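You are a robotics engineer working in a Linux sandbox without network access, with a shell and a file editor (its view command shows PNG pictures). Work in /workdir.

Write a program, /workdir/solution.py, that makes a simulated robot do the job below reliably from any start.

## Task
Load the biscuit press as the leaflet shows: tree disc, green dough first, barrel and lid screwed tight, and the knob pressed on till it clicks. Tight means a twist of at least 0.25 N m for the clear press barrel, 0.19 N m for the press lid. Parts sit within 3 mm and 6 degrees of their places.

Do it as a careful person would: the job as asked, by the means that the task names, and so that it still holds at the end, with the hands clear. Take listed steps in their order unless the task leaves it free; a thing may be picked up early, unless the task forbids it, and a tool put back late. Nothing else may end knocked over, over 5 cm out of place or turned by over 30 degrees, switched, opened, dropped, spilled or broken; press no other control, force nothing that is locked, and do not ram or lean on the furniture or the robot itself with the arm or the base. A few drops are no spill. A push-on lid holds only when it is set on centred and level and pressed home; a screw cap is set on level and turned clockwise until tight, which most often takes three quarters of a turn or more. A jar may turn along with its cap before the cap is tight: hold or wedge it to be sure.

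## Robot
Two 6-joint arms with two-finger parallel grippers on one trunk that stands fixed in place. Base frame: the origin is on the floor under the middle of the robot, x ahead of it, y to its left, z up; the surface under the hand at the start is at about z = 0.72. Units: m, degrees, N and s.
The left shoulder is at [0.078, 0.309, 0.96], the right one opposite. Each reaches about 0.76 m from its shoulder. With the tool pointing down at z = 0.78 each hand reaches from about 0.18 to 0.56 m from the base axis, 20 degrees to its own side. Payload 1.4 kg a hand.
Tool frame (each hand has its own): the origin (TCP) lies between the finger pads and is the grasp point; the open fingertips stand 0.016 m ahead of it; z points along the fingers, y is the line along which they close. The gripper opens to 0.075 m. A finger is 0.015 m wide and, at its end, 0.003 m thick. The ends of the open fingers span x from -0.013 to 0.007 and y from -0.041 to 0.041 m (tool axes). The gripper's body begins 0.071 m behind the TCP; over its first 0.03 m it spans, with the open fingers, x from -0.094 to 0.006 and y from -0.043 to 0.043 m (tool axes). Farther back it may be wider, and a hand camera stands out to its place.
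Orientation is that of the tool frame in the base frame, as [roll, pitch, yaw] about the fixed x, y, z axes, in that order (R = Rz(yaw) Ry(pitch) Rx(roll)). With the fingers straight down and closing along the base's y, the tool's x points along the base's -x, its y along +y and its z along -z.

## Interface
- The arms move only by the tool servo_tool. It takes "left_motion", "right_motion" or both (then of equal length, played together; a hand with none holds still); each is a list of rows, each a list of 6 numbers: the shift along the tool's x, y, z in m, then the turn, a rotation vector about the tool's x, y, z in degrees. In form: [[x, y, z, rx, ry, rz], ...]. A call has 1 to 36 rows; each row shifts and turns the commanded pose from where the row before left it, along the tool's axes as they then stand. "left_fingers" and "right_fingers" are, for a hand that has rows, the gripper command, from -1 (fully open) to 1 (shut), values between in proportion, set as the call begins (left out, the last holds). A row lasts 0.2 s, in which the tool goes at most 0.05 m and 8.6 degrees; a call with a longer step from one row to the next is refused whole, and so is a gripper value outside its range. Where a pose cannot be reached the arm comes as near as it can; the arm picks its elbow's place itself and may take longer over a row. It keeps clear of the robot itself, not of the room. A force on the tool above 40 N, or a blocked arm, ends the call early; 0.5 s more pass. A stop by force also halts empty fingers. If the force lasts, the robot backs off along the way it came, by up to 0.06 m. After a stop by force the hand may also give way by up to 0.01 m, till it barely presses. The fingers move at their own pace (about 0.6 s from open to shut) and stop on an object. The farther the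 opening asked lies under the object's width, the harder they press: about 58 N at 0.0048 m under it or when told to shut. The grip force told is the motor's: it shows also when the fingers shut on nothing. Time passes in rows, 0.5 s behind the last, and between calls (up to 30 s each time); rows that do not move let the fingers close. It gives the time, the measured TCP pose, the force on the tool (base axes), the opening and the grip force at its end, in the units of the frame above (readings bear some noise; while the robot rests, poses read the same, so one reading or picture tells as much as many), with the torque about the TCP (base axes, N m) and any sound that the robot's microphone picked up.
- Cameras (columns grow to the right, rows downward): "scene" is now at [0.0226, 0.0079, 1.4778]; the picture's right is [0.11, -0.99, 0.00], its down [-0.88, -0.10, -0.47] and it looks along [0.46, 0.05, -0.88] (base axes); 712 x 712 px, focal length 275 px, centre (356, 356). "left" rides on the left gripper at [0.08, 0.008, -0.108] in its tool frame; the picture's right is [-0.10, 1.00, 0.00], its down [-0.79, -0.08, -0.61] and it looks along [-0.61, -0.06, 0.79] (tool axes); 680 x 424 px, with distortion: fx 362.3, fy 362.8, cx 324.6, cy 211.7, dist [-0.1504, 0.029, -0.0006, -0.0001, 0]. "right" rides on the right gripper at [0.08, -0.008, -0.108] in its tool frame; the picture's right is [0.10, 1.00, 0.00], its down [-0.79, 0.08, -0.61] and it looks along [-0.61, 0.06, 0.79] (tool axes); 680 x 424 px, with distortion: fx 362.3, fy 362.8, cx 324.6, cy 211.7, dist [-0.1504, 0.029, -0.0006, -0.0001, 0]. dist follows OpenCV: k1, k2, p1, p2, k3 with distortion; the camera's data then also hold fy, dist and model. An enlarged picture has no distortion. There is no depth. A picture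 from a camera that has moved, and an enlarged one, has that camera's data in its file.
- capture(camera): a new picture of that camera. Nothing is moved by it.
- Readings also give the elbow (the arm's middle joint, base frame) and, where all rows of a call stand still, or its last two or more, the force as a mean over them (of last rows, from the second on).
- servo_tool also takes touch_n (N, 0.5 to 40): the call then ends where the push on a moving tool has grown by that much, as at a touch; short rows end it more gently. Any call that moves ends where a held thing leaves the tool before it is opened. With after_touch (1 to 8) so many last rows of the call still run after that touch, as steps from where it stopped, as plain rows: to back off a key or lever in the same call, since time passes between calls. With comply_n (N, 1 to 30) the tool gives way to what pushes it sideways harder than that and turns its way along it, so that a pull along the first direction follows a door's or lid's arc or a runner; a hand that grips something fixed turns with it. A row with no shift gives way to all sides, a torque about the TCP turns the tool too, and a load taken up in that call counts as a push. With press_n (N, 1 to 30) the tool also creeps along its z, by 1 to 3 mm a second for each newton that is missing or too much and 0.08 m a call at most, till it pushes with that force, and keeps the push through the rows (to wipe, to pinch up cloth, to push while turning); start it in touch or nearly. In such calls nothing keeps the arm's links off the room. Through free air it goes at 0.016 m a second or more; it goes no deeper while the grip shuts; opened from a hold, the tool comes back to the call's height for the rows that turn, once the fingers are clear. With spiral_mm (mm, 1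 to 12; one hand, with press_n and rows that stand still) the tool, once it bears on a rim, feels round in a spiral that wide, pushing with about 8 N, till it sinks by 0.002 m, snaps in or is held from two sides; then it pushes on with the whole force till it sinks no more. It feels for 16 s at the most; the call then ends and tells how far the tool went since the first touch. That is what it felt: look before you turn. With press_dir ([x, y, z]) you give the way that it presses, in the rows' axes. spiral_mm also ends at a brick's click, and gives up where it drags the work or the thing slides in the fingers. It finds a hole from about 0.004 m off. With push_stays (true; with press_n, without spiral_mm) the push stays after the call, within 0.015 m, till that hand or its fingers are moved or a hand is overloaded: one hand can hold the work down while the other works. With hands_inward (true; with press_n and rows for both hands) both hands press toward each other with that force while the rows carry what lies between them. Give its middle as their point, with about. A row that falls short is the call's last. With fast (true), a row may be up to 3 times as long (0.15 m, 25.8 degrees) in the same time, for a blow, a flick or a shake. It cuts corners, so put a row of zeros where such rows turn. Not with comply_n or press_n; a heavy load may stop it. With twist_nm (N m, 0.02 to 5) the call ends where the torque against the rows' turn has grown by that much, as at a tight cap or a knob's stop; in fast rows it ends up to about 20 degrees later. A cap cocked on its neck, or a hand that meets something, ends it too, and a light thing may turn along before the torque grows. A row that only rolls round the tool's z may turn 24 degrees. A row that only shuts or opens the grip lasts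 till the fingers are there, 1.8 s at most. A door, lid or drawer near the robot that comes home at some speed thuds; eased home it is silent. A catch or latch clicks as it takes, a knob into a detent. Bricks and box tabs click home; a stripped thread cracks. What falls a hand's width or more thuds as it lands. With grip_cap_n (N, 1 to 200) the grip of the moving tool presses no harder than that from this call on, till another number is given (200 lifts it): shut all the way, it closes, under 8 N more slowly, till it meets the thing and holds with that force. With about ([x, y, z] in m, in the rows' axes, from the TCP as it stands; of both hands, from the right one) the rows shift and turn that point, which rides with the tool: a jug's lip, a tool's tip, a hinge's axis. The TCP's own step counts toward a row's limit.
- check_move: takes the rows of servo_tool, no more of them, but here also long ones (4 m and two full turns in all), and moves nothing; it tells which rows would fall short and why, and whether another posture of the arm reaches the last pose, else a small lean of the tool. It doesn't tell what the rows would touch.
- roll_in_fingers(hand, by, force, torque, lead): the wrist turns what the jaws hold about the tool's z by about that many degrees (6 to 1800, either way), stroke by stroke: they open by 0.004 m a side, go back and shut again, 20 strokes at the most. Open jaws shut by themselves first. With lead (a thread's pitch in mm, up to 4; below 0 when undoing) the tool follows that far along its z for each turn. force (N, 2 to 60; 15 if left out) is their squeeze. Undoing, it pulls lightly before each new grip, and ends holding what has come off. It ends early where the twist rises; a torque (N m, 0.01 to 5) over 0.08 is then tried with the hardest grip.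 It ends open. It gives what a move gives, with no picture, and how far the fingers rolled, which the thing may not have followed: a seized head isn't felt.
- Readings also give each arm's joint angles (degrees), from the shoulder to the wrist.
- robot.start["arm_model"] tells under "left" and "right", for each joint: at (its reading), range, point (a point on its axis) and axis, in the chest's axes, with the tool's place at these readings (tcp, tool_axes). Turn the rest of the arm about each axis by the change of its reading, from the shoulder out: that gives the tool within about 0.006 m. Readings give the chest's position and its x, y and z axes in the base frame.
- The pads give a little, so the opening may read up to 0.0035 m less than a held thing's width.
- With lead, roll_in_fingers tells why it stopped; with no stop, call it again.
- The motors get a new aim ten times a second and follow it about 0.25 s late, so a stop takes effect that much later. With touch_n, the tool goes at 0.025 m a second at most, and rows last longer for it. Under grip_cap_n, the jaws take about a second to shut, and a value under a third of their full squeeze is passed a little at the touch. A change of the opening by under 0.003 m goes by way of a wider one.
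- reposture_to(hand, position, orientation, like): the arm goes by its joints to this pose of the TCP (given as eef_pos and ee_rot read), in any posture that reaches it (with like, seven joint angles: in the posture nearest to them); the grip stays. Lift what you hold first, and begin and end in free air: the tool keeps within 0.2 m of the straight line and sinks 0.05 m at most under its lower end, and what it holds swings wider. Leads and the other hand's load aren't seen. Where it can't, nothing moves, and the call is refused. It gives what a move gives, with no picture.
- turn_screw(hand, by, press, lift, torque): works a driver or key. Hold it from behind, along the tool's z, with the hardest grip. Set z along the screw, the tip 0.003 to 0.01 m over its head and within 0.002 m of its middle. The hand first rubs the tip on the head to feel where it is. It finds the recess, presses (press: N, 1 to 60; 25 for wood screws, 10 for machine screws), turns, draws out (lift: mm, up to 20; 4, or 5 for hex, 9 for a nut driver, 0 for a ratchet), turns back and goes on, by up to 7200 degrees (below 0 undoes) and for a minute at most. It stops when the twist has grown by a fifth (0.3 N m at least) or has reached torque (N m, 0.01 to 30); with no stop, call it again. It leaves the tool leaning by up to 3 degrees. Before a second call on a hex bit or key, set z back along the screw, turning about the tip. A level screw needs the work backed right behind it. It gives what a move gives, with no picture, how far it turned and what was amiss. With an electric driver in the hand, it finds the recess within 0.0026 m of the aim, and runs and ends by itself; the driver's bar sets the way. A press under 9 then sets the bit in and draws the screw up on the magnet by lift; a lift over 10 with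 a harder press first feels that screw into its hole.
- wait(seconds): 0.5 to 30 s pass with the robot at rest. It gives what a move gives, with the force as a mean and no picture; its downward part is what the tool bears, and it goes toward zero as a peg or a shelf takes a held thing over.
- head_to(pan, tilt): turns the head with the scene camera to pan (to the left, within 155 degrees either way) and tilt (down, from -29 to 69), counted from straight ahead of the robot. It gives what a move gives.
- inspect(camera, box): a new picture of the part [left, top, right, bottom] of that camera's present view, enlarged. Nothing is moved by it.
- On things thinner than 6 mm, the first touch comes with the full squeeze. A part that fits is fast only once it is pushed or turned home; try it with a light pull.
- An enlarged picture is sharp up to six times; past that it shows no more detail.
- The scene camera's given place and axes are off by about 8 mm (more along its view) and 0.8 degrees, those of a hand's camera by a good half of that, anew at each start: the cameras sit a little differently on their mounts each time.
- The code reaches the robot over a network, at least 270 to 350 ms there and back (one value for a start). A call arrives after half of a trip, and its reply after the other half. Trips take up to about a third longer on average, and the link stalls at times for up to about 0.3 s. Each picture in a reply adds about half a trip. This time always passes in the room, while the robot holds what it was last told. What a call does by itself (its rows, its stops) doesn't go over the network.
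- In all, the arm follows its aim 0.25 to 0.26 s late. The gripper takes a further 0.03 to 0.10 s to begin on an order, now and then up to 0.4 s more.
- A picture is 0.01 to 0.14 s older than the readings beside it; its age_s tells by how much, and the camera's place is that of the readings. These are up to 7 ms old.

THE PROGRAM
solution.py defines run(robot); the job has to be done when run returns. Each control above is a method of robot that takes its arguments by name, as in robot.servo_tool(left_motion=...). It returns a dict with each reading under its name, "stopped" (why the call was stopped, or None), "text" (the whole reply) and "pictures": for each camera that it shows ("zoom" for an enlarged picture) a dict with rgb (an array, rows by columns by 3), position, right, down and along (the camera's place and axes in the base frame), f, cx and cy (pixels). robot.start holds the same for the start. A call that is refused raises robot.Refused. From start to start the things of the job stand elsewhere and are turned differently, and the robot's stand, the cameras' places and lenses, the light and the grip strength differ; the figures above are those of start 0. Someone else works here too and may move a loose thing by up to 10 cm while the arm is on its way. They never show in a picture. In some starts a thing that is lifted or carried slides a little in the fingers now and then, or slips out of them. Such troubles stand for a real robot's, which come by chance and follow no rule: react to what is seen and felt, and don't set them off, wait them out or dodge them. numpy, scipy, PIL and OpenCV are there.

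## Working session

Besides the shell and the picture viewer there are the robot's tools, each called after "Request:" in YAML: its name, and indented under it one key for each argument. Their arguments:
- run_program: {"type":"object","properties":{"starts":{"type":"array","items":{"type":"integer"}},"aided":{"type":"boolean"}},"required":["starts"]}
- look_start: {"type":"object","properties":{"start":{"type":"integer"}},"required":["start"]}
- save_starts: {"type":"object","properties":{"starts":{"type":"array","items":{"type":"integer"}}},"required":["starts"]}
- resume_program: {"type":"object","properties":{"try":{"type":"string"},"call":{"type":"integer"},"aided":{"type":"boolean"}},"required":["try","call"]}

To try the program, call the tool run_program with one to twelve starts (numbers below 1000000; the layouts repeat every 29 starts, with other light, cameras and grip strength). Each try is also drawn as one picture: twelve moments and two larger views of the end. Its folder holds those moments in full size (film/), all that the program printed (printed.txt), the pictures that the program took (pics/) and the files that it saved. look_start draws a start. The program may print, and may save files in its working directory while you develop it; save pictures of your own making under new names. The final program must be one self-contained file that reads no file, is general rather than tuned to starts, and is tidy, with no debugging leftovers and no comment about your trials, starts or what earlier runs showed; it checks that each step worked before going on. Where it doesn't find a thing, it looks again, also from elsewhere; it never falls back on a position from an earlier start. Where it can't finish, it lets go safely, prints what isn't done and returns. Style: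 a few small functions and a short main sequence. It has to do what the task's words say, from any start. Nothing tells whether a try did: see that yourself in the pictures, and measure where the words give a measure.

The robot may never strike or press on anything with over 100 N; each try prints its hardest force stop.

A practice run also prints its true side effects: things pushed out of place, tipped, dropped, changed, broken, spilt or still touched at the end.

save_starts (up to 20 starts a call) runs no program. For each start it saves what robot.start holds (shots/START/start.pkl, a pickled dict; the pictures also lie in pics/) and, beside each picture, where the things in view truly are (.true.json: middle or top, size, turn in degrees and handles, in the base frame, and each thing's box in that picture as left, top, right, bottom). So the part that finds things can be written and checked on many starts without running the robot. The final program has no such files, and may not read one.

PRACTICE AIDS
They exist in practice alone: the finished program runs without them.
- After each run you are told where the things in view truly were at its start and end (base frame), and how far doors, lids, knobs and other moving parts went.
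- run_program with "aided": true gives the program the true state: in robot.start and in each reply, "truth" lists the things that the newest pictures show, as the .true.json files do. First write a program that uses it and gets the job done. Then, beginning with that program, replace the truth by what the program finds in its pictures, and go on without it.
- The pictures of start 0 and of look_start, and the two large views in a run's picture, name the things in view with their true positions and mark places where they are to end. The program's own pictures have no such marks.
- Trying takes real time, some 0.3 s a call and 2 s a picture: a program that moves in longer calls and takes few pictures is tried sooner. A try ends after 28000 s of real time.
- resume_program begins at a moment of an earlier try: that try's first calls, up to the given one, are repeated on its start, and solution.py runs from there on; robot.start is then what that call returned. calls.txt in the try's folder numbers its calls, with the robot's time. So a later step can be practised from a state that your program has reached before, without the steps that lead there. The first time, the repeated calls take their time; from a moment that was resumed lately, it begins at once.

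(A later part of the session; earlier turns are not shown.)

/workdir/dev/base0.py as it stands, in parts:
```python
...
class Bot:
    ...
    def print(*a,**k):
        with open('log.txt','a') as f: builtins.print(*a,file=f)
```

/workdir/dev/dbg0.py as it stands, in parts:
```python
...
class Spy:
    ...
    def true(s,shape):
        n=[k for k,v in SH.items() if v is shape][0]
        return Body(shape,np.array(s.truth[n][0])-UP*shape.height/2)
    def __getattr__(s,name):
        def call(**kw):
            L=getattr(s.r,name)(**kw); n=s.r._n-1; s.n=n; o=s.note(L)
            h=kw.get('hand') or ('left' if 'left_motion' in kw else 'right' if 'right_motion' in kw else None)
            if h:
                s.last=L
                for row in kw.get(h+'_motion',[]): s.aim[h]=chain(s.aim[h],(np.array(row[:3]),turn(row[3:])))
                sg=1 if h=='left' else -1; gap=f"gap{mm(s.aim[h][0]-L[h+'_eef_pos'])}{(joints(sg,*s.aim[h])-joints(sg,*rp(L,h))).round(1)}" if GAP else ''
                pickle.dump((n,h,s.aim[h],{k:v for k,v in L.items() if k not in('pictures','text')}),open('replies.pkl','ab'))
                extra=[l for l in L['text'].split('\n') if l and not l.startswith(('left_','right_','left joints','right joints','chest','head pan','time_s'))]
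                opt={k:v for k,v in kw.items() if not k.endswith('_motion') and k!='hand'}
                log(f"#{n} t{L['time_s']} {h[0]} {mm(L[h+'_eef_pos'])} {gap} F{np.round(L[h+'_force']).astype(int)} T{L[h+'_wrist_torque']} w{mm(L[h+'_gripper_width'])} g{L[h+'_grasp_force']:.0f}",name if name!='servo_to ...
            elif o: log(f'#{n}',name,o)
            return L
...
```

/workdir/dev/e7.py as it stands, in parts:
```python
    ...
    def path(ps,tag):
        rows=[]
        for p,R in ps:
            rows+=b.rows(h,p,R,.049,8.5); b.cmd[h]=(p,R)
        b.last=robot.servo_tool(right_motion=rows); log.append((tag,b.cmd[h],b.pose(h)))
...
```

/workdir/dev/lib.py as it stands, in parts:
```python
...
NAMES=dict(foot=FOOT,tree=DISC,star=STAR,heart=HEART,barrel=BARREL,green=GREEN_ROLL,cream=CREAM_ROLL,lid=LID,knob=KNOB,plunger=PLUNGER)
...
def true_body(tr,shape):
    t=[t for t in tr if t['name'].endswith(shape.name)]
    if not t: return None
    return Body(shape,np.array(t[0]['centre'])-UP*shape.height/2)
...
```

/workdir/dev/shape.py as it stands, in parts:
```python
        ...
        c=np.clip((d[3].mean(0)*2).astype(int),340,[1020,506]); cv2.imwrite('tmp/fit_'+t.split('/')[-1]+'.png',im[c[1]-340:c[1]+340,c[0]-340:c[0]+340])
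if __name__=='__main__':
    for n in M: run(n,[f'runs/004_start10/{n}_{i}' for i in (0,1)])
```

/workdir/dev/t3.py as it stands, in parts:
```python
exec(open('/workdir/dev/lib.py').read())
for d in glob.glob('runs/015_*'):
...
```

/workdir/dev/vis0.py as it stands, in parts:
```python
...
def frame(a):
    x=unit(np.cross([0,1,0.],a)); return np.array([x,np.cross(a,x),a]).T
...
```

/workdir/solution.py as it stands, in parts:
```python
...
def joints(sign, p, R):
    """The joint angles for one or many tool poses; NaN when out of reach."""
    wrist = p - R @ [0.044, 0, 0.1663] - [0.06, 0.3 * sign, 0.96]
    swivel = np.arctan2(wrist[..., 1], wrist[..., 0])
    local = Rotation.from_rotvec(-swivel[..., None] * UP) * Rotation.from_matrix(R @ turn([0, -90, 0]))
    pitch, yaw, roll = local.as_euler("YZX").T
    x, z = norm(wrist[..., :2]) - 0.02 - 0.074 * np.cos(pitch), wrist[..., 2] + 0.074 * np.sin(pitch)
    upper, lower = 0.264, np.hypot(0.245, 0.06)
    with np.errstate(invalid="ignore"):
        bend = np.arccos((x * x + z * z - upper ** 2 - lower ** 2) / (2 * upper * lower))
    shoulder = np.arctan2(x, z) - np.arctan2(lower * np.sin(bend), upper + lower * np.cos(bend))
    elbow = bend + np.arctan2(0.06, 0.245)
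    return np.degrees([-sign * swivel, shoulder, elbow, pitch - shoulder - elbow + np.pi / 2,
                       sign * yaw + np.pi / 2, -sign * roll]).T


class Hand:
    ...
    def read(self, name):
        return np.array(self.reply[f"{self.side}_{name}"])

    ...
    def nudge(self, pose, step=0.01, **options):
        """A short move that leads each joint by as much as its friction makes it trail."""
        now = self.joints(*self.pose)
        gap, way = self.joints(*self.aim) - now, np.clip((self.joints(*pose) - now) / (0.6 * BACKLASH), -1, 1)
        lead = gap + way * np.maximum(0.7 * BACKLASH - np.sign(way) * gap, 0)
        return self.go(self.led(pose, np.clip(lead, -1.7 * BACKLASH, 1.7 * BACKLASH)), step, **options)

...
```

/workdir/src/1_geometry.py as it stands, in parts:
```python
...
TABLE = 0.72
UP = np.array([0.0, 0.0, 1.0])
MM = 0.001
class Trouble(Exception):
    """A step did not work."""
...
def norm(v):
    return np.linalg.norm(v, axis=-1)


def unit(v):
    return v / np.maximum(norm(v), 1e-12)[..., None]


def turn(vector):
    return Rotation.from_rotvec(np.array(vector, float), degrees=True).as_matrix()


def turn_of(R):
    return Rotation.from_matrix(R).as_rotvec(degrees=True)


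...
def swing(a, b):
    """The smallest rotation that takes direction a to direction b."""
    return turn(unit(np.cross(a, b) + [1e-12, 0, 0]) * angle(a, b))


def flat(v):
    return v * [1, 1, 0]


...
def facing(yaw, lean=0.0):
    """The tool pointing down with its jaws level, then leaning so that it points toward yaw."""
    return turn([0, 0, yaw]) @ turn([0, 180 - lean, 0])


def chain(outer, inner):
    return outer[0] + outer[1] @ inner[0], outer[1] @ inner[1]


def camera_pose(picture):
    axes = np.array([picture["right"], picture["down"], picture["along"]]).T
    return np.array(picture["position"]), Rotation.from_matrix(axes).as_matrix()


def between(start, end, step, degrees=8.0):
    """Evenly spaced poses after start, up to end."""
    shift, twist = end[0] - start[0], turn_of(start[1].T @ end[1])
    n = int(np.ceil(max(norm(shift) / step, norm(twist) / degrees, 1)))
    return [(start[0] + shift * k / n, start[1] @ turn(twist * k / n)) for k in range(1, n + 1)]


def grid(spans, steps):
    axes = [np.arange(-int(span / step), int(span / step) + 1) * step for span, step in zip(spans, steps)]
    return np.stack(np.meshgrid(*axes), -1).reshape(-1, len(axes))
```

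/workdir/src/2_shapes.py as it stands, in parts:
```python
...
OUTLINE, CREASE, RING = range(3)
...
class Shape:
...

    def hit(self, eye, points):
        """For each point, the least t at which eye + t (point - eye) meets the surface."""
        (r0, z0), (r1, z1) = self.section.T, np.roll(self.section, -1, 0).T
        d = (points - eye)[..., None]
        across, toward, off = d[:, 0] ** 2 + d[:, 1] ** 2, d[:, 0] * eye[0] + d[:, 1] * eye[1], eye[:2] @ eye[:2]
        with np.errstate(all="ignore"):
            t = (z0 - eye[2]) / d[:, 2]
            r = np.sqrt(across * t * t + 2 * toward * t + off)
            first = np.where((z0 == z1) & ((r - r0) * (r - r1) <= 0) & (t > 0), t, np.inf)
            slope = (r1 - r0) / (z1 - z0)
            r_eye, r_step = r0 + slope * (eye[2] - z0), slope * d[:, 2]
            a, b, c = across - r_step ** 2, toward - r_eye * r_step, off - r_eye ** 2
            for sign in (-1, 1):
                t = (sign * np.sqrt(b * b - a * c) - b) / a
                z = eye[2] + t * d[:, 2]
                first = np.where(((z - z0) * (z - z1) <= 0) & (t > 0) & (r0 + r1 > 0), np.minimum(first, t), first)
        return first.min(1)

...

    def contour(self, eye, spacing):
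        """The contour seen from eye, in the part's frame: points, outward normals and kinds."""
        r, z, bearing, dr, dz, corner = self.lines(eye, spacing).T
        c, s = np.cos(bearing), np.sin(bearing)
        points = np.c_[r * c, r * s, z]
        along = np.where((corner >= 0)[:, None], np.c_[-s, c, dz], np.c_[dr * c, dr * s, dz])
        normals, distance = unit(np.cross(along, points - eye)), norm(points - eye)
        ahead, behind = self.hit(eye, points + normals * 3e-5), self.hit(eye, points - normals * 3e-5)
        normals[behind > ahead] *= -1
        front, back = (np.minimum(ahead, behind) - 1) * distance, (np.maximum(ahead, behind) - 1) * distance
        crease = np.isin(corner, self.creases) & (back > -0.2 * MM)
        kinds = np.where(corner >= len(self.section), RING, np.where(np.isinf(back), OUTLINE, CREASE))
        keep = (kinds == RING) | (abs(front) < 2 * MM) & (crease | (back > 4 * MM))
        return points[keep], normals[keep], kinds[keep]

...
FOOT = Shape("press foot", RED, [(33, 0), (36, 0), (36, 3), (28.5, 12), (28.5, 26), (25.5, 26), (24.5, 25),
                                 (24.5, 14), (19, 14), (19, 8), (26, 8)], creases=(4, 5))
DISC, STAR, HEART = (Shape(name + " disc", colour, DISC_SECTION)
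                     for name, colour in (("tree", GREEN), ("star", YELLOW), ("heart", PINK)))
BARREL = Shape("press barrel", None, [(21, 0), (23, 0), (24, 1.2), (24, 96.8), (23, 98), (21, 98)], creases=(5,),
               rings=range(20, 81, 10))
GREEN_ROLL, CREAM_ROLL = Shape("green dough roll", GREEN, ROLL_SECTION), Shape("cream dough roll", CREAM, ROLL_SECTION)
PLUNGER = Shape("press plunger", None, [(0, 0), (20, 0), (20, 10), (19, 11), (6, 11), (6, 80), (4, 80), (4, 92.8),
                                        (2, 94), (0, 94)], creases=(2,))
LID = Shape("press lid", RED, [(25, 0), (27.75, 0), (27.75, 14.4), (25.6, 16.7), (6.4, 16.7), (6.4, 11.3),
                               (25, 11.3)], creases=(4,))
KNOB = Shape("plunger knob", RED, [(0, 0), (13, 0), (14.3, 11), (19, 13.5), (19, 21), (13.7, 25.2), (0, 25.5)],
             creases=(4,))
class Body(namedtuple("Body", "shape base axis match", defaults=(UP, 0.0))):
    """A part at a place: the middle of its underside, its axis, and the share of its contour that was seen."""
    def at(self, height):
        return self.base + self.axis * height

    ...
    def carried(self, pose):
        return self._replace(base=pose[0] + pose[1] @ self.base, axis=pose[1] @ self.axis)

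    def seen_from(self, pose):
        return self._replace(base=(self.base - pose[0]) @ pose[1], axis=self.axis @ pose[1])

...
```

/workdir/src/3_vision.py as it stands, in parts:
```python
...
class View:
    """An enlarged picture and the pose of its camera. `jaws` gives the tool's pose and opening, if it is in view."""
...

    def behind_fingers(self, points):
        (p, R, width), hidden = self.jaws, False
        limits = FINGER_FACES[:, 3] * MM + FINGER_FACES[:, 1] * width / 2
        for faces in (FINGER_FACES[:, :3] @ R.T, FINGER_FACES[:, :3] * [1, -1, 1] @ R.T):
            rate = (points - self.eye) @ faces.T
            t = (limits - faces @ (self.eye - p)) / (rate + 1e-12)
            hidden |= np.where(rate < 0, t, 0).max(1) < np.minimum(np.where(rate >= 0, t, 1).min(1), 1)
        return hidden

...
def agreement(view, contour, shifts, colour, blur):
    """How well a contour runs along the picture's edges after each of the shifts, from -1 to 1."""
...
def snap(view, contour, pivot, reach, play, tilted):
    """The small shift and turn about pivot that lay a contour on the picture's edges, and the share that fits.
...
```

View /workdir/tmp/m.png

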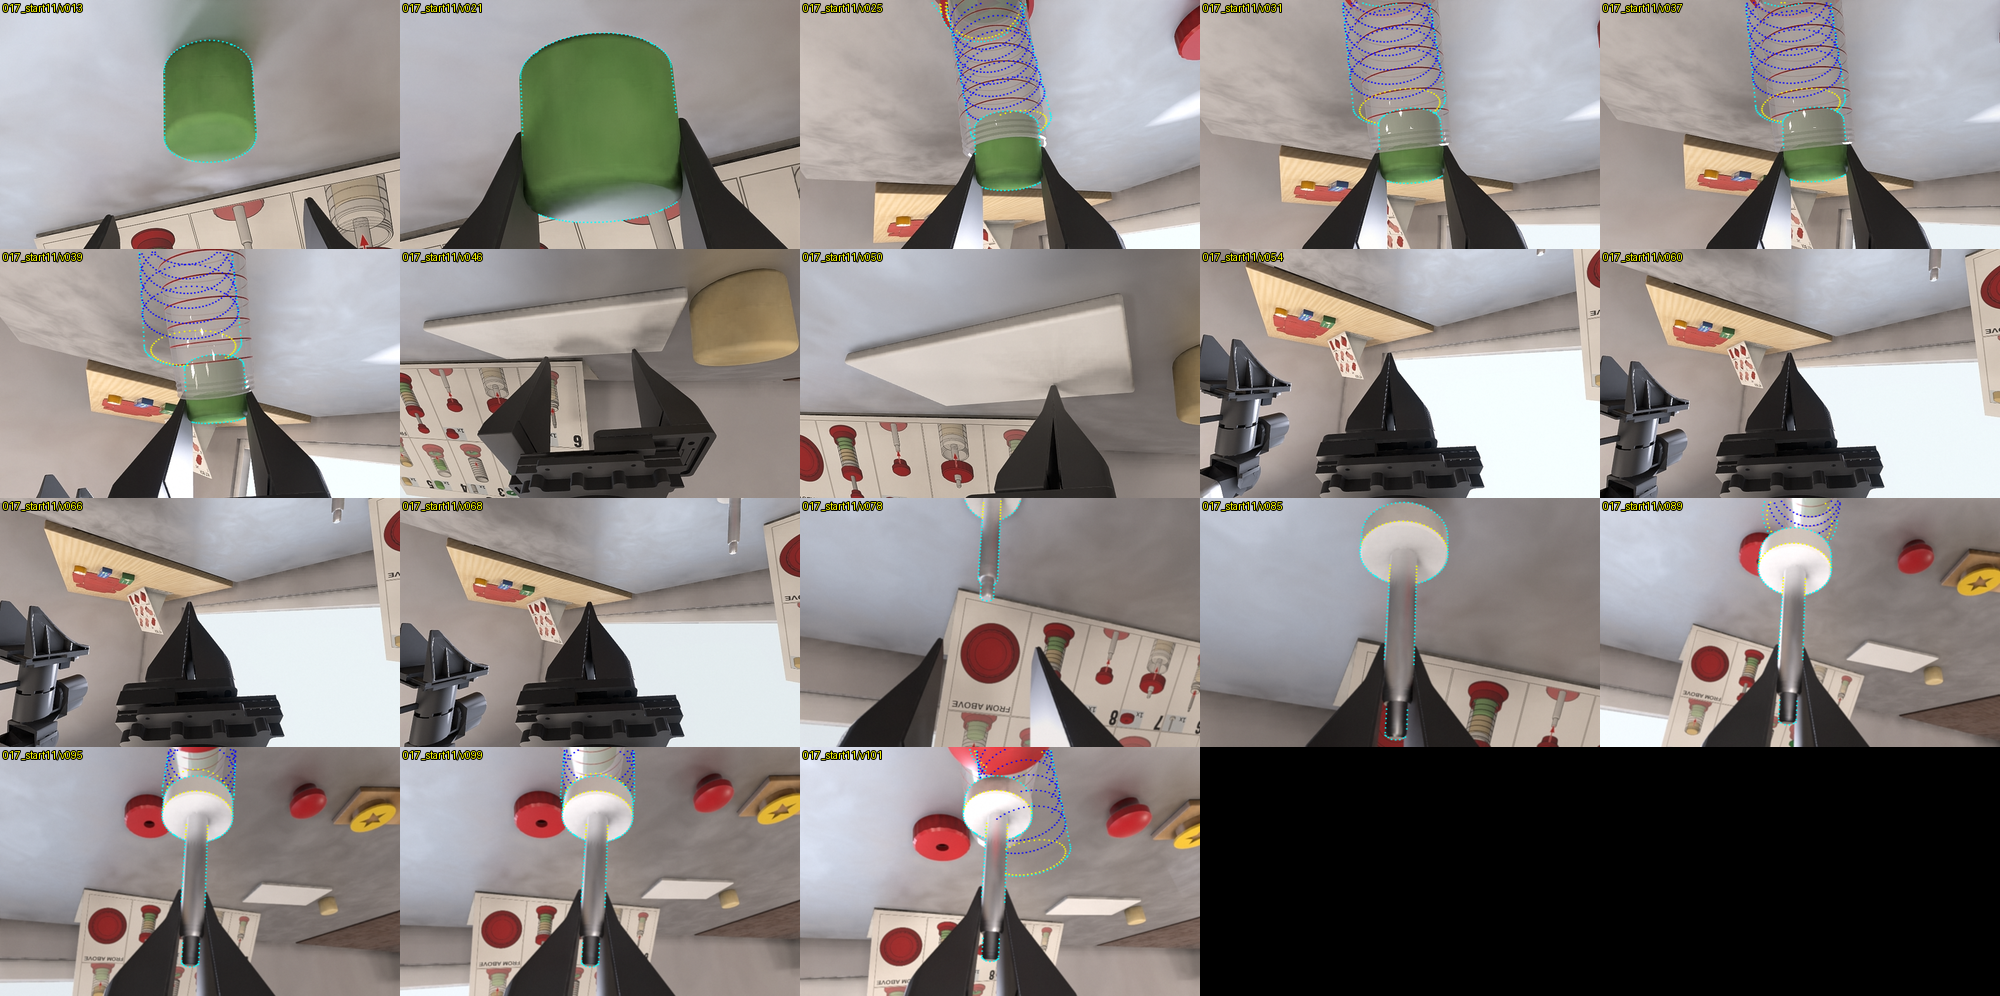

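```bash
cd /workdir && cat > src/4_hand.py <<'EOF'
# ---------------------------------------------------------------- an arm

WIDEST = 0.075
JOINT_RANGES = np.array([(-148, 173), (-88, 118), (22, 165), (-88, 88), (8, 172), (-118, 118)])
BACKLASH = np.array([0.35, 0.85, 0.75, 0.6, 0.3, 0.4])   # degrees by which friction lets a joint trail its aim
STIFFNESS = np.radians([80, 80, 80, 10, 10, 10])         # N m per degree
MISREAD = np.array([0.3, 0.8, 0.8, 2.0, 2.0, 1.5])       # degrees by which a joint's reading may be off
FINGER_EDGES = [((7, 2.75, 14.5), (7, 7.5, -12)), ((7, 7.5, -12), (7.2, 14.8, -30)), ((5, 0.26, 16), (-6, 0.26, 16)),
                ((6.5, 0.8, 15.5), (6.5, 1.7, 15.5)), ((-6, 0.26, 16), (-30.5, 0.68, -15))]   # mm, y from the pad


def forward(sign, q):
    """The tool pose of the left (sign 1) or right arm; the joints' axes; the TCP's way per radian of each."""
    axes = [(0, 0, -sign), (0, 1, 0), (0, 1, 0), (0, 1, 0), (0, 0, sign), (-sign, 0, 0)]
    links = [(0.02, 0, 0), (0, 0, 0.264), (0.245, 0, 0.06), (0.074, 0, 0), (0, 0, 0), (0.1663, 0, -0.044)]
    p, R, hinges = np.array([0.06, 0.3 * sign, 0.96]), np.eye(3), []
    for axis, link, degrees in zip(np.array(axes), links, q - [0, 0, 90, 0, 90, 0]):
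        hinges.append((p, R @ axis))
        R = R @ turn(axis * degrees)
        p = p + R @ link
    places, axes = np.array(hinges).transpose(1, 0, 2)
    return (p, R @ turn([0, 90, 0])), axes, np.cross(axes, p - places)


def joints(sign, p, R):
    """The joint angles for one or many tool poses; NaN when out of reach."""
    wrist = p - R @ [0.044, 0, 0.1663] - [0.06, 0.3 * sign, 0.96]
    swivel = np.arctan2(wrist[..., 1], wrist[..., 0])
    local = Rotation.from_rotvec(-swivel[..., None] * UP) * Rotation.from_matrix(R @ turn([0, -90, 0]))
    pitch, yaw, roll = local.as_euler("YZX").T
    x, z = norm(wrist[..., :2]) - 0.02 - 0.074 * np.cos(pitch), wrist[..., 2] + 0.074 * np.sin(pitch)
    upper, lower = 0.264, np.hypot(0.245, 0.06)
    with np.errstate(invalid="ignore"):
        bend = np.arccos((x * x + z * z - upper ** 2 - lower ** 2) / (2 * upper * lower))
    shoulder = np.arctan2(x, z) - np.arctan2(lower * np.sin(bend), upper + lower * np.cos(bend))
    elbow = bend + np.arctan2(0.06, 0.245)
    return np.degrees([-sign * swivel, shoulder, elbow, pitch - shoulder - elbow + np.pi / 2,
                       sign * yaw + np.pi / 2, -sign * roll]).T


def leeway(q):
    """The degrees left to the nearest joint limit."""
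    return np.nan_to_num(np.minimum(q - JOINT_RANGES[:, 0], JOINT_RANGES[:, 1] - q).min(-1), nan=-90)


def fit_fingers(view, width):
    """The camera's pose in the tool frame, from how it sees the fingers, and the share of their edges that fits."""
    ends = np.array(FINGER_EDGES) * MM + [0, width / 2, 0]
    start, end = np.concatenate([ends, ends * [1, -1, 1]]).transpose(1, 0, 2)
    points = np.concatenate([start + (end - start) * share for share in np.linspace(0.05, 0.95, 12)])
    normals = unit(np.cross(np.tile(end - start, (12, 1)), points - view.eye))
    contour = points, normals, np.full(len(points), OUTLINE)
    shifts = grid([0.012, 0.014, 0.024], [MM, MM, 2 * MM]) @ view.R.T
    view.eye = view.eye - shifts[agreement(view, contour, shifts, None, 2.5).argmax()]
    for reach in (7, 5, 3, 2, 2):
        shift, twist, match = snap(view, contour, view.eye, reach, (0.02, 0.2), np.zeros(3))
        view.eye, view.R = view.eye - shift, turn(-twist) @ view.R
    return (view.eye, view.R), match


class Hand:
    """An arm with its gripper and camera. Its angles are the readings plus offsets that the camera finds."""

    def __init__(self, robot, side):
        self.robot, self.side, self.sign = robot, side, 1 if side == "left" else -1
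        self.reply, self.lens = robot.start, robot.capture(camera=side)["pictures"][side]
        self.offsets, self.doubt = np.zeros(6), np.diag(MISREAD ** 2)
        self.aim, self.held = self.angles, None
        (p, R), (eye, axes) = self.reading, camera_pose(self.lens)
        self.mount, self.mount_match, self.tint = ((eye - p) @ R, R.T @ axes), 0.0, (1, 1, 1)

    def read(self, name):
        return np.array(self.reply[f"{self.side}_{name}"])

    @property
    def reading(self):
        return self.read("eef_pos"), Rotation.from_euler("xyz", self.read("ee_rot"), degrees=True).as_matrix()

    @property
    def angles(self):
        return joints(self.sign, *self.reading) + self.offsets

    @property
    def pose(self):
        return self.pose_at(self.angles)

    @property
    def width(self):
        return float(self.read("gripper_width"))

    @property
    def load(self):
        return self.held.carried(self.pose)

    def pose_at(self, q):
        return forward(self.sign, q)[0]

    def outward(self, point):
        return flat(point - [0.06, 0.3 * self.sign, 0])

    def line(self, start, end, step):
        return [joints(self.sign, *pose) for pose in between(start, end, step)]

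    def follow(self, path, width=None):
        """Leads the aim through a list of joint angles."""
        if not np.isfinite(path).all():
            raise Trouble("a pose is out of reach")
        poses = [self.pose_at(self.aim - self.offsets)]
        for q in path:
            poses += between(poses[-1], self.pose_at(q - self.offsets), 0.048, 8.4)
        rows = [np.r_[(b[0] - a[0]) @ a[1], turn_of(a[1].T @ b[1])].round(7).tolist() for a, b in zip(poses, poses[1:])]
        fingers = {} if width is None else {self.side + "_fingers": max(1 - 2 * float(width) / WIDEST, -1.0)}
        for k in range(0, len(rows), 36):
            self.reply = self.robot.servo_tool(**{self.side + "_motion": rows[k:k + 36]}, **fingers)
            if self.reply["stopped"] or "out of reach" in self.reply["text"]:
                self.aim = self.angles
                raise Trouble(f"the {self.side} arm was stopped")
        self.aim = path[-1]

    def fingers(self, width):
        self.follow([self.aim], width)

    def bearing_down(self, q, newtons):
        """The aim with which the soft joints press straight down at q."""
        return q - newtons * forward(self.sign, q)[2][:, 2] / STIFFNESS

    def go(self, pose, step=0.02, lead=0.0, push=0.0):
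        q = joints(self.sign, *pose)
        if leeway(q) < -4:
            raise Trouble("a pose is out of reach")
        self.follow(self.line(self.pose_at(self.aim), self.pose_at(self.bearing_down(q, push) + lead), step))

    def nudge(self, pose, step=0.008):
        """A short move that leads each joint by as much as its friction makes it trail."""
        gap = self.aim - self.angles
        way = np.clip((joints(self.sign, *pose) - self.angles) / (0.6 * BACKLASH), -1, 1)
        lead = gap + way * np.maximum(0.7 * BACKLASH - np.sign(way) * gap, 0)
        self.go(pose, step, np.clip(lead, -1.7 * BACKLASH, 1.7 * BACKLASH))

    def settle(self, pose, within, tries, point=(0, 0, 0)):
        """Nudges till a point of the tool frame is within so many mm (x, y, z) of where the pose puts it."""
        for _ in range(tries):
            p, R = self.pose
            if norm((pose[0] - p + (pose[1] - R) @ point) / within) < MM and norm(turn_of(R.T @ pose[1])) < 1.5:
                break
            self.nudge(pose)

    def zoom(self, points, margin):
        """An enlarged picture of points that are given in the tool frame."""
        v, lens = (points - self.mount[0]) @ self.mount[1], self.lens
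        depth, size = np.maximum(v[:, 2:], 0.05), np.array(lens["rgb"].shape[1::-1])
        xy = np.concatenate([(v[:, :2] + k * margin) / depth for k in (-1, 1)])
        uv = xy * (1 + lens["dist"][0] * np.minimum(norm(xy)[:, None] ** 2, 1)) * lens["f"] + [lens["cx"], lens["cy"]]
        low, high = np.clip([uv.min(0), uv.max(0)], 0, size)
        half = size / 2 * max(*((high - low) / size), 0.17)
        middle = np.clip((low + high) / 2, half, size - half)
        box = [int(x) for x in (*(middle - half), *(middle + half))]
        return self.robot.inspect(camera=self.side, box=box)["pictures"]["zoom"]

    def look(self, bodies, margin):
        (p, R), camera = self.pose, chain(self.pose, self.mount)
        points = np.concatenate([body.contour(camera[0], 8 * MM)[0] for body in bodies])
        return View(self.zoom((points - p) @ R, margin), camera, self.tint, (p, R, self.width))

    def calibrate(self):
        """Finds where the camera truly sits, unless that is known already."""
        if self.mount_match < 0.8:
            view = View(self.zoom(np.zeros((1, 3)), 0.042), self.mount, self.tint)
            self.mount, self.mount_match = max(fit_fingers(view, self.width), (self.mount, self.mount_match),
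                                               key=lambda fitted: fitted[1])

    def level(self, seen, height, blur):
        """Corrects the joint offsets by a body that stands upright at a known height; returns it as now seen.

        blur tells how well its tilt (degrees) and height (m) were measured."""
        pose, axes, ways = forward(self.sign, self.angles)
        H = np.c_[axes[:, :2], np.radians(ways + np.cross(axes, seen.base - pose[0]))[:, 2]].T
        P = self.doubt + np.diag((0.15 * MISREAD) ** 2)
        gain = P @ H.T @ np.linalg.inv(H @ P @ H.T + np.diag(np.repeat(blur, (2, 1)) ** 2))
        change = gain @ np.r_[turn_of(swing(seen.axis, UP))[:2], height - seen.base[2]]
        self.offsets, self.aim, self.doubt = self.offsets + change, self.aim + change, P - gain @ H @ P
        return seen.seen_from(pose).carried(self.pose)

EOF
cat > src/5_plan.py <<'EOF'
# ---------------------------------------------------------------- planning

PAD = np.array([0.001, 0.0, 0.012])   # the point between the pads through which a gripped part's axis runs
#                      fingertips' height on the part, its width there, its seat in the press, its height as it enters
Fit = namedtuple("Fit", "tips width seat mouth")
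FITS = {shape: Fit(*np.array(mm) * MM) for shape, mm in {
    FOOT: (13, 57, 0, 0), DISC: (-4.5, 47, 14, 26), BARREL: (74, 48, 17, 26), GREEN_ROLL: (15, 37, 16.5, 115),
    CREAM_ROLL: (15, 37, 50.5, 115), PLUNGER: (48, 12, 84.5, 115), LID: (3.5, 55.5, 103.5, 178.5),
    KNOB: (8, 38, 165, 178.5)}.items()}


def opening(shape):
    return min(FITS[shape].width + 0.03, WIDEST)


def hand_hull(width):
    """Balls (x, y, z, radius) in the tool frame that stand for the fingers, gripper, wrist and camera."""
    levels = [(16, -6, 2.5, 0), (3, -16, 4, 1), (-10, -27, 6, 2), (-35, -46, 14, 4), (-64, -70, 26, 6)]
    fingers = [(x, side * (width / MM / 2 + y), z, r) for z, back, y, r in levels
               for x in np.linspace(back, 7, 3) for side in (-1, 1)]
    boxes = [((-44, 0, -85), (45, 45, 12), 10), ((-44, 0, -150), (12, 12, 35), 24), ((88, 0, -120), (9, 16, 9), 19),
             ((35, 0, -135), (25, 1, 1), 15)]
    balls = [np.c_[grid(half, half) + middle, np.full(27, r)] for middle, half, r in boxes]
    return np.concatenate([fingers, *balls]) * MM


def balls_of(body):
    heights = np.linspace(0, body.shape.height, 2 + int(body.shape.height / 0.025))
    return np.array([(*body.at(z), body.shape.radius_at(z)) for z in heights])


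def posts_of(body):
    """Upright cylinders (x, y, top, radius) that cover a body."""
    posts = balls_of(body)
    posts[:, 2] += posts[:, 3] * norm(flat(body.axis))
    posts[:-1, 2] = np.maximum(posts[:-1, 2], posts[1:, 2])
    return posts


def clearance(p, R, hull, posts):
    """For each tool pose: how far the hull stays from the posts, and how far above the table."""
    points = p[:, None] + hull[:, :3] @ R.transpose(0, 2, 1)
    beside = np.hypot(points[..., :1] - posts[:, 0], points[..., 1:2] - posts[:, 1]) - posts[:, 3]
    apart = np.maximum(beside, points[..., 2:] - posts[:, 2]).min(2, initial=1.0)
    return (apart - hull[:, 3]).min(1), (points[..., 2] - hull[:, 3]).min(1) - TABLE


def gripped(shape, lean):
    """A part in the tool frame, gripped with the tool leaning against its axis."""
    axis = UP @ facing(0, lean)
    return Body(shape, PAD - axis * (FITS[shape].tips + 0.0065 * abs(axis[0]) + 0.004 * abs(axis[2])), axis)


def pose_for(held, place, R):
    """The tool pose nearest to orientation R that brings a held part to a place."""
    R = swing(R @ held.axis, place.axis) @ R
    return place.base - R @ held.base, R


def lookout(hand, p, R, sight):
    """Draws tool positions back till the camera has the point `sight` well in its picture."""
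    eye, along = p + R @ hand.mount[0], R @ hand.mount[1][:, 2]
    ahead, steepest = unit(flat(along)), np.minimum(np.arcsin(-along[..., 2]) + np.radians(21), 1.5)
    short = (eye - sight)[..., 2] / np.tan(steepest) - ((sight - eye) * ahead).sum(-1)
    return p - ahead * np.clip(short, 0, 0.16)[..., None]


def approach(hand, held, place, rise, sight, posts):
    """The best side from which to come down on a place: its score, and the pose from which to look first."""
    R = turn(np.arange(0, 360, 10)[:, None] * place.axis) @ swing(held.axis, place.axis)
    p = place.base - R @ held.base
    stops = [p, p + UP * rise / 2, p + UP * rise, lookout(hand, p + UP * (rise + 0.015), R, sight)]
    stops.insert(3, (stops[2] + stops[3]) / 2)
    q = np.array([joints(hand.sign, stop, R) for stop in stops])
    score, free = np.full(len(R), -np.inf), leeway(q).min(0)
    ok = free > 2
    if ok.any():
        apart, above = np.min([clearance(stop[ok], R[ok], hand_hull(opening(held.shape)), posts) for stop in stops], 0)
        room = np.minimum(apart, 6 * above) / MM
        score[ok] = (np.minimum(room, 12) + np.minimum(room, 30) / 4 + np.minimum(free[ok], 20) / 4
                     - abs(q[0, ok, 5]) / 40 - abs(q[0, ok, 4] - 90) / 20)
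    return score.max(), (stops[-1][score.argmax()], R[score.argmax()])


def raised(hand, pose, height):
    """Joint angles for the pose lifted to at least that height, and drawn in as far as the reach asks."""
    p = np.r_[pose[0][:2], max(pose[0][2], height)]
    for back in np.arange(0, 0.3, 0.01):
        q = joints(hand.sign, p - unit(hand.outward(p)) * back, pose[1])
        if leeway(q) > 1:
            return q
    raise Trouble("no way leads there")


def travel(hand, pose, posts, width=None):
    """Goes up, across and down to a pose, as low as the things on the table allow."""
    hull = np.concatenate([hand_hull(WIDEST)] + ([balls_of(hand.held)] if hand.held else []))
    for height in np.arange(TABLE + 0.05, TABLE + 0.37, 0.02):
        start, end = raised(hand, hand.pose, height), raised(hand, pose, height)
        across = np.linspace(start, end, 2 + int(abs(end - start).max() / (4 if hand.held else 5)))
        p, R = map(np.array, zip(*[hand.pose_at(q) for q in across]))
        apart, above = clearance(p, R, hull, posts)
        if apart.min() > 0.03 and above.min() > 0.03:
            break
    hand.follow([*hand.line(hand.pose, hand.pose_at(start), 0.025), *across,
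                 *hand.line(hand.pose_at(end), pose, 0.025)], width)

EOF
python3 - <<'EOF'
s=open('src/2_shapes.py').read()
s=s.replace('''    def hit(self''','''    def radius_at(self, height):
        """The greatest radius from that height up."""
        return self.section[self.section[:, 1] >= min(height, self.height - 3 * MM), 0].max()

    def hit(self''',1)
s=s.replace('''    def contour(self, eye, spacing):
        pieces''','''    def radius_at(self, height):
        return max(shape.radius_at(height - z) for shape, z in self.parts if height < z + shape.height + MM)

    def contour(self, eye, spacing):
        pieces''',1)
open('src/2_shapes.py','w').write(s)
EOF
cat > dev/t4.py <<'EOF'
exec(open('/workdir/dev/lib.py').read())
import json
class FR:
    def __init__(s,k): s.start=pickle.load(open(f'shots/{k}/start.pkl','rb'))
    def capture(s,camera): return s.start
def truth(k):
    T={}
    for f in glob.glob(f'shots/{k}/pics/*.true.json'):
        d=json.load(open(f))
        for t in (d if isinstance(d,list) else d['things']): T[t['name']]=t
    if os.path.exists(f'runs/008_start{k}/truth.pkl'):
        for t in pickle.load(open(f'runs/008_start{k}/truth.pkl','rb')): T[t['name']]=t
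    return list(T.values())
if __name__=='__main__':
  for k in range(19):
    r=FR(k); hands=[Hand(r,s) for s in ('left','right')]; T=truth(k); B={s:true_body(T,s) for s in NAMES.values()}; B={s:b for s,b in B.items() if b}
    o=''; t0=time.time()
    for s in FITS:
        if s not in B: o+=' --'; continue
        part=B.pop(s); posts=np.concatenate([posts_of(b) for b in B.values()]+[np.zeros((0,4))])
        res=[(approach(h,gripped(s,l),part,s.height-FITS[s].tips+.018,part.base,posts),h,l) for h in hands for l in range(0,61,5)]
        (sc,pose),h,l=max(res,key=lambda x:x[0][0]-abs(x[2]-15)/8); p,R=pose_for(gripped(s,l),part,pose[1])
        ap,ab=clearance(p[None],R[None],hand_hull(opening(s)),posts)
        o+=f" | {s.name.replace('press ','').replace('plunger k','k')[:3]} {h.side[0]}{l} c{ap[0]*1e3:.0f} f{leeway(joints(h.sign,p,R)):.0f}"
    print(k,o,[t['centre'][:2] for t in T if 'board' in t['name']],round(time.time()-t0,1))
EOF
python3 dev/t4.py
```

```text
0  | foo l15 c85 f39 | tre l15 c36 f38 | bar l35 c52 f31 | gre l15 c78 f40 | cre l15 c73 f54 | plu r15 c123 f49 | lid r25 c187 f25 | kno l45 c162 f14 [[0.556, 0.231]] 0.8
1  | foo l15 c39 f59 | tre l15 c32 f36 | bar r20 c76 f35 | gre l40 c42 f27 | cre l40 c118 f27 | plu l15 c41 f47 | lid l15 c61 f66 | kno r10 c372 f20 [[0.56, 0.31]] 0.8
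2  | foo r15 c46 f26 | tre l15 c32 f50 | bar l45 c59 f31 | gre l15 c75 f45 | cre r50 c-6 f19 | plu r25 c40 f40 | lid r15 c37 f51 | kno r25 c254 f28 [[0.61, 0.21]] 0.7
3  | foo l15 c64 f39 | tre l15 c30 f23 | bar l20 c40 f32 | gre l15 c36 f50 | cre l15 c83 f54 | plu l30 c164 f38 | lid r15 c58 f28 | kno r15 c343 f65 [[0.51, 0.31]] 0.8
4  | foo r15 c41 f61 | tre l40 c39 f24 | bar r15 c94 f52 | gre r25 c59 f25 | cre l15 c169 f33 | plu r15 c102 f56 | lid r15 c237 f66 | kno r15 c976 f36 [] 0.7
5  | foo r30 c34 f31 | tre l15 c33 f47 | bar r15 c49 f36 | gre r15 c41 f64 | cre r15 c45 f47 | plu r15 c81 f60 | lid r15 c196 f48 | kno r15 c183 f35 [[0.51, 0.16]] 0.9
6  | foo r15 c79 f57 | tre l15 c36 f45 | bar r15 c60 f58 | gre l40 c24 f28 | cre l15 c81 f34 | plu r40 c52 f27 | lid r15 c75 f53 | kno r15 c265 f33 [[0.517, 0.141]] 0.7
7  | foo r15 c35 f49 | tre r15 c30 f32 | bar r30 c84 f32 | gre r5 c33 f42 | cre r30 c70 f36 | plu r15 c101 f56 | lid l15 c42 f54 | kno r15 c378 f47 [] 0.8
8  | foo r15 c32 f60 | tre l15 c33 f53 | bar r20 c50 f40 | gre r15 c37 f64 | cre r15 c36 f49 | plu r15 c50 f43 | lid r30 c70 f32 | kno r15 c281 f43 [[0.56, 0.16]] 0.8
9  | foo r15 c94 f52 | tre l15 c36 f62 | bar l20 c59 f26 | gre l25 c21 f22 | cre l40 c47 f23 | plu l15 c45 f34 | lid l15 c24 f64 | kno l15 c89 f53 [[0.61, 0.31]] 0.7
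10  | foo r15 c63 f63 | tre l15 c29 f48 | bar r10 c51 f18 | gre l25 c59 f33 | cre r15 c49 f49 | plu r15 c299 f34 | lid r15 c49 f59 | kno l15 c72 f65 [[0.51, 0.16]] 0.7
11  | foo r30 c30 f21 | tre l15 c34 f40 | bar r15 c59 f56 | gre l35 c34 f35 | cre l15 c81 f37 | plu r30 c58 f35 | lid r15 c89 f50 | kno l15 c31 f59 [[0.569, 0.243]] 0.7
12  | foo r15 c40 f50 | tre l15 c34 f43 | bar r15 c177 f56 | gre l20 c70 f25 | cre r15 c31 f51 | plu l15 c54 f28 | lid l15 c58 f27 | kno l15 c68 f49 [[0.602, 0.285]] 0.7
13  | foo l15 c32 f57 | tre l15 c35 f29 | bar r30 c60 f33 | gre l20 c69 f35 | cre r20 c53 f32 | plu r15 c68 f48 | lid l15 c101 f48 | kno r15 c161 f64 [[0.552, 0.163]] 0.7
14  | foo l20 c60 f33 | tre l15 c33 f46 | bar r35 c67 f33 | gre l45 c109 f31 | cre r40 c38 f28 | plu r15 c119 f49 | lid r15 c71 f50 | kno r15 c252 f40 [[0.61, 0.21]] 0.6
15  | foo l0 c23 f34 | tre l15 c30 f22 | bar l15 c72 f53 | gre l15 c58 f48 | cre l0 c40 f13 | plu r35 c146 f35 | lid l15 c37 f58 | kno l20 c132 f30 [[0.354, 0.368]] 0.8
16  | foo r15 c46 f49 | tre l15 c33 f56 | bar l15 c80 f33 | gre l15 c43 f57 | cre r40 c118 f28 | plu r15 c115 f38 | lid l20 c47 f31 | kno l15 c97 f62 [[0.51, 0.41]] 0.8
17  | foo r15 c45 f48 | tre r15 c29 f40 | bar r15 c38 f37 | gre l15 c33 f27 | cre l15 c81 f51 | plu r30 c78 f40 | lid r15 c185 f66 | kno r15 c33 f34 [[0.534, 0.191]] 0.8
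18  | foo r15 c34 f62 | tre r15 c47 f50 | bar r25 c90 f31 | gre l15 c81 f24 | cre l15 c73 f32 | plu r15 c59 f58 | lid r15 c74 f39 | kno r15 c188 f29 [[0.51, 0.21]] 0.8
```

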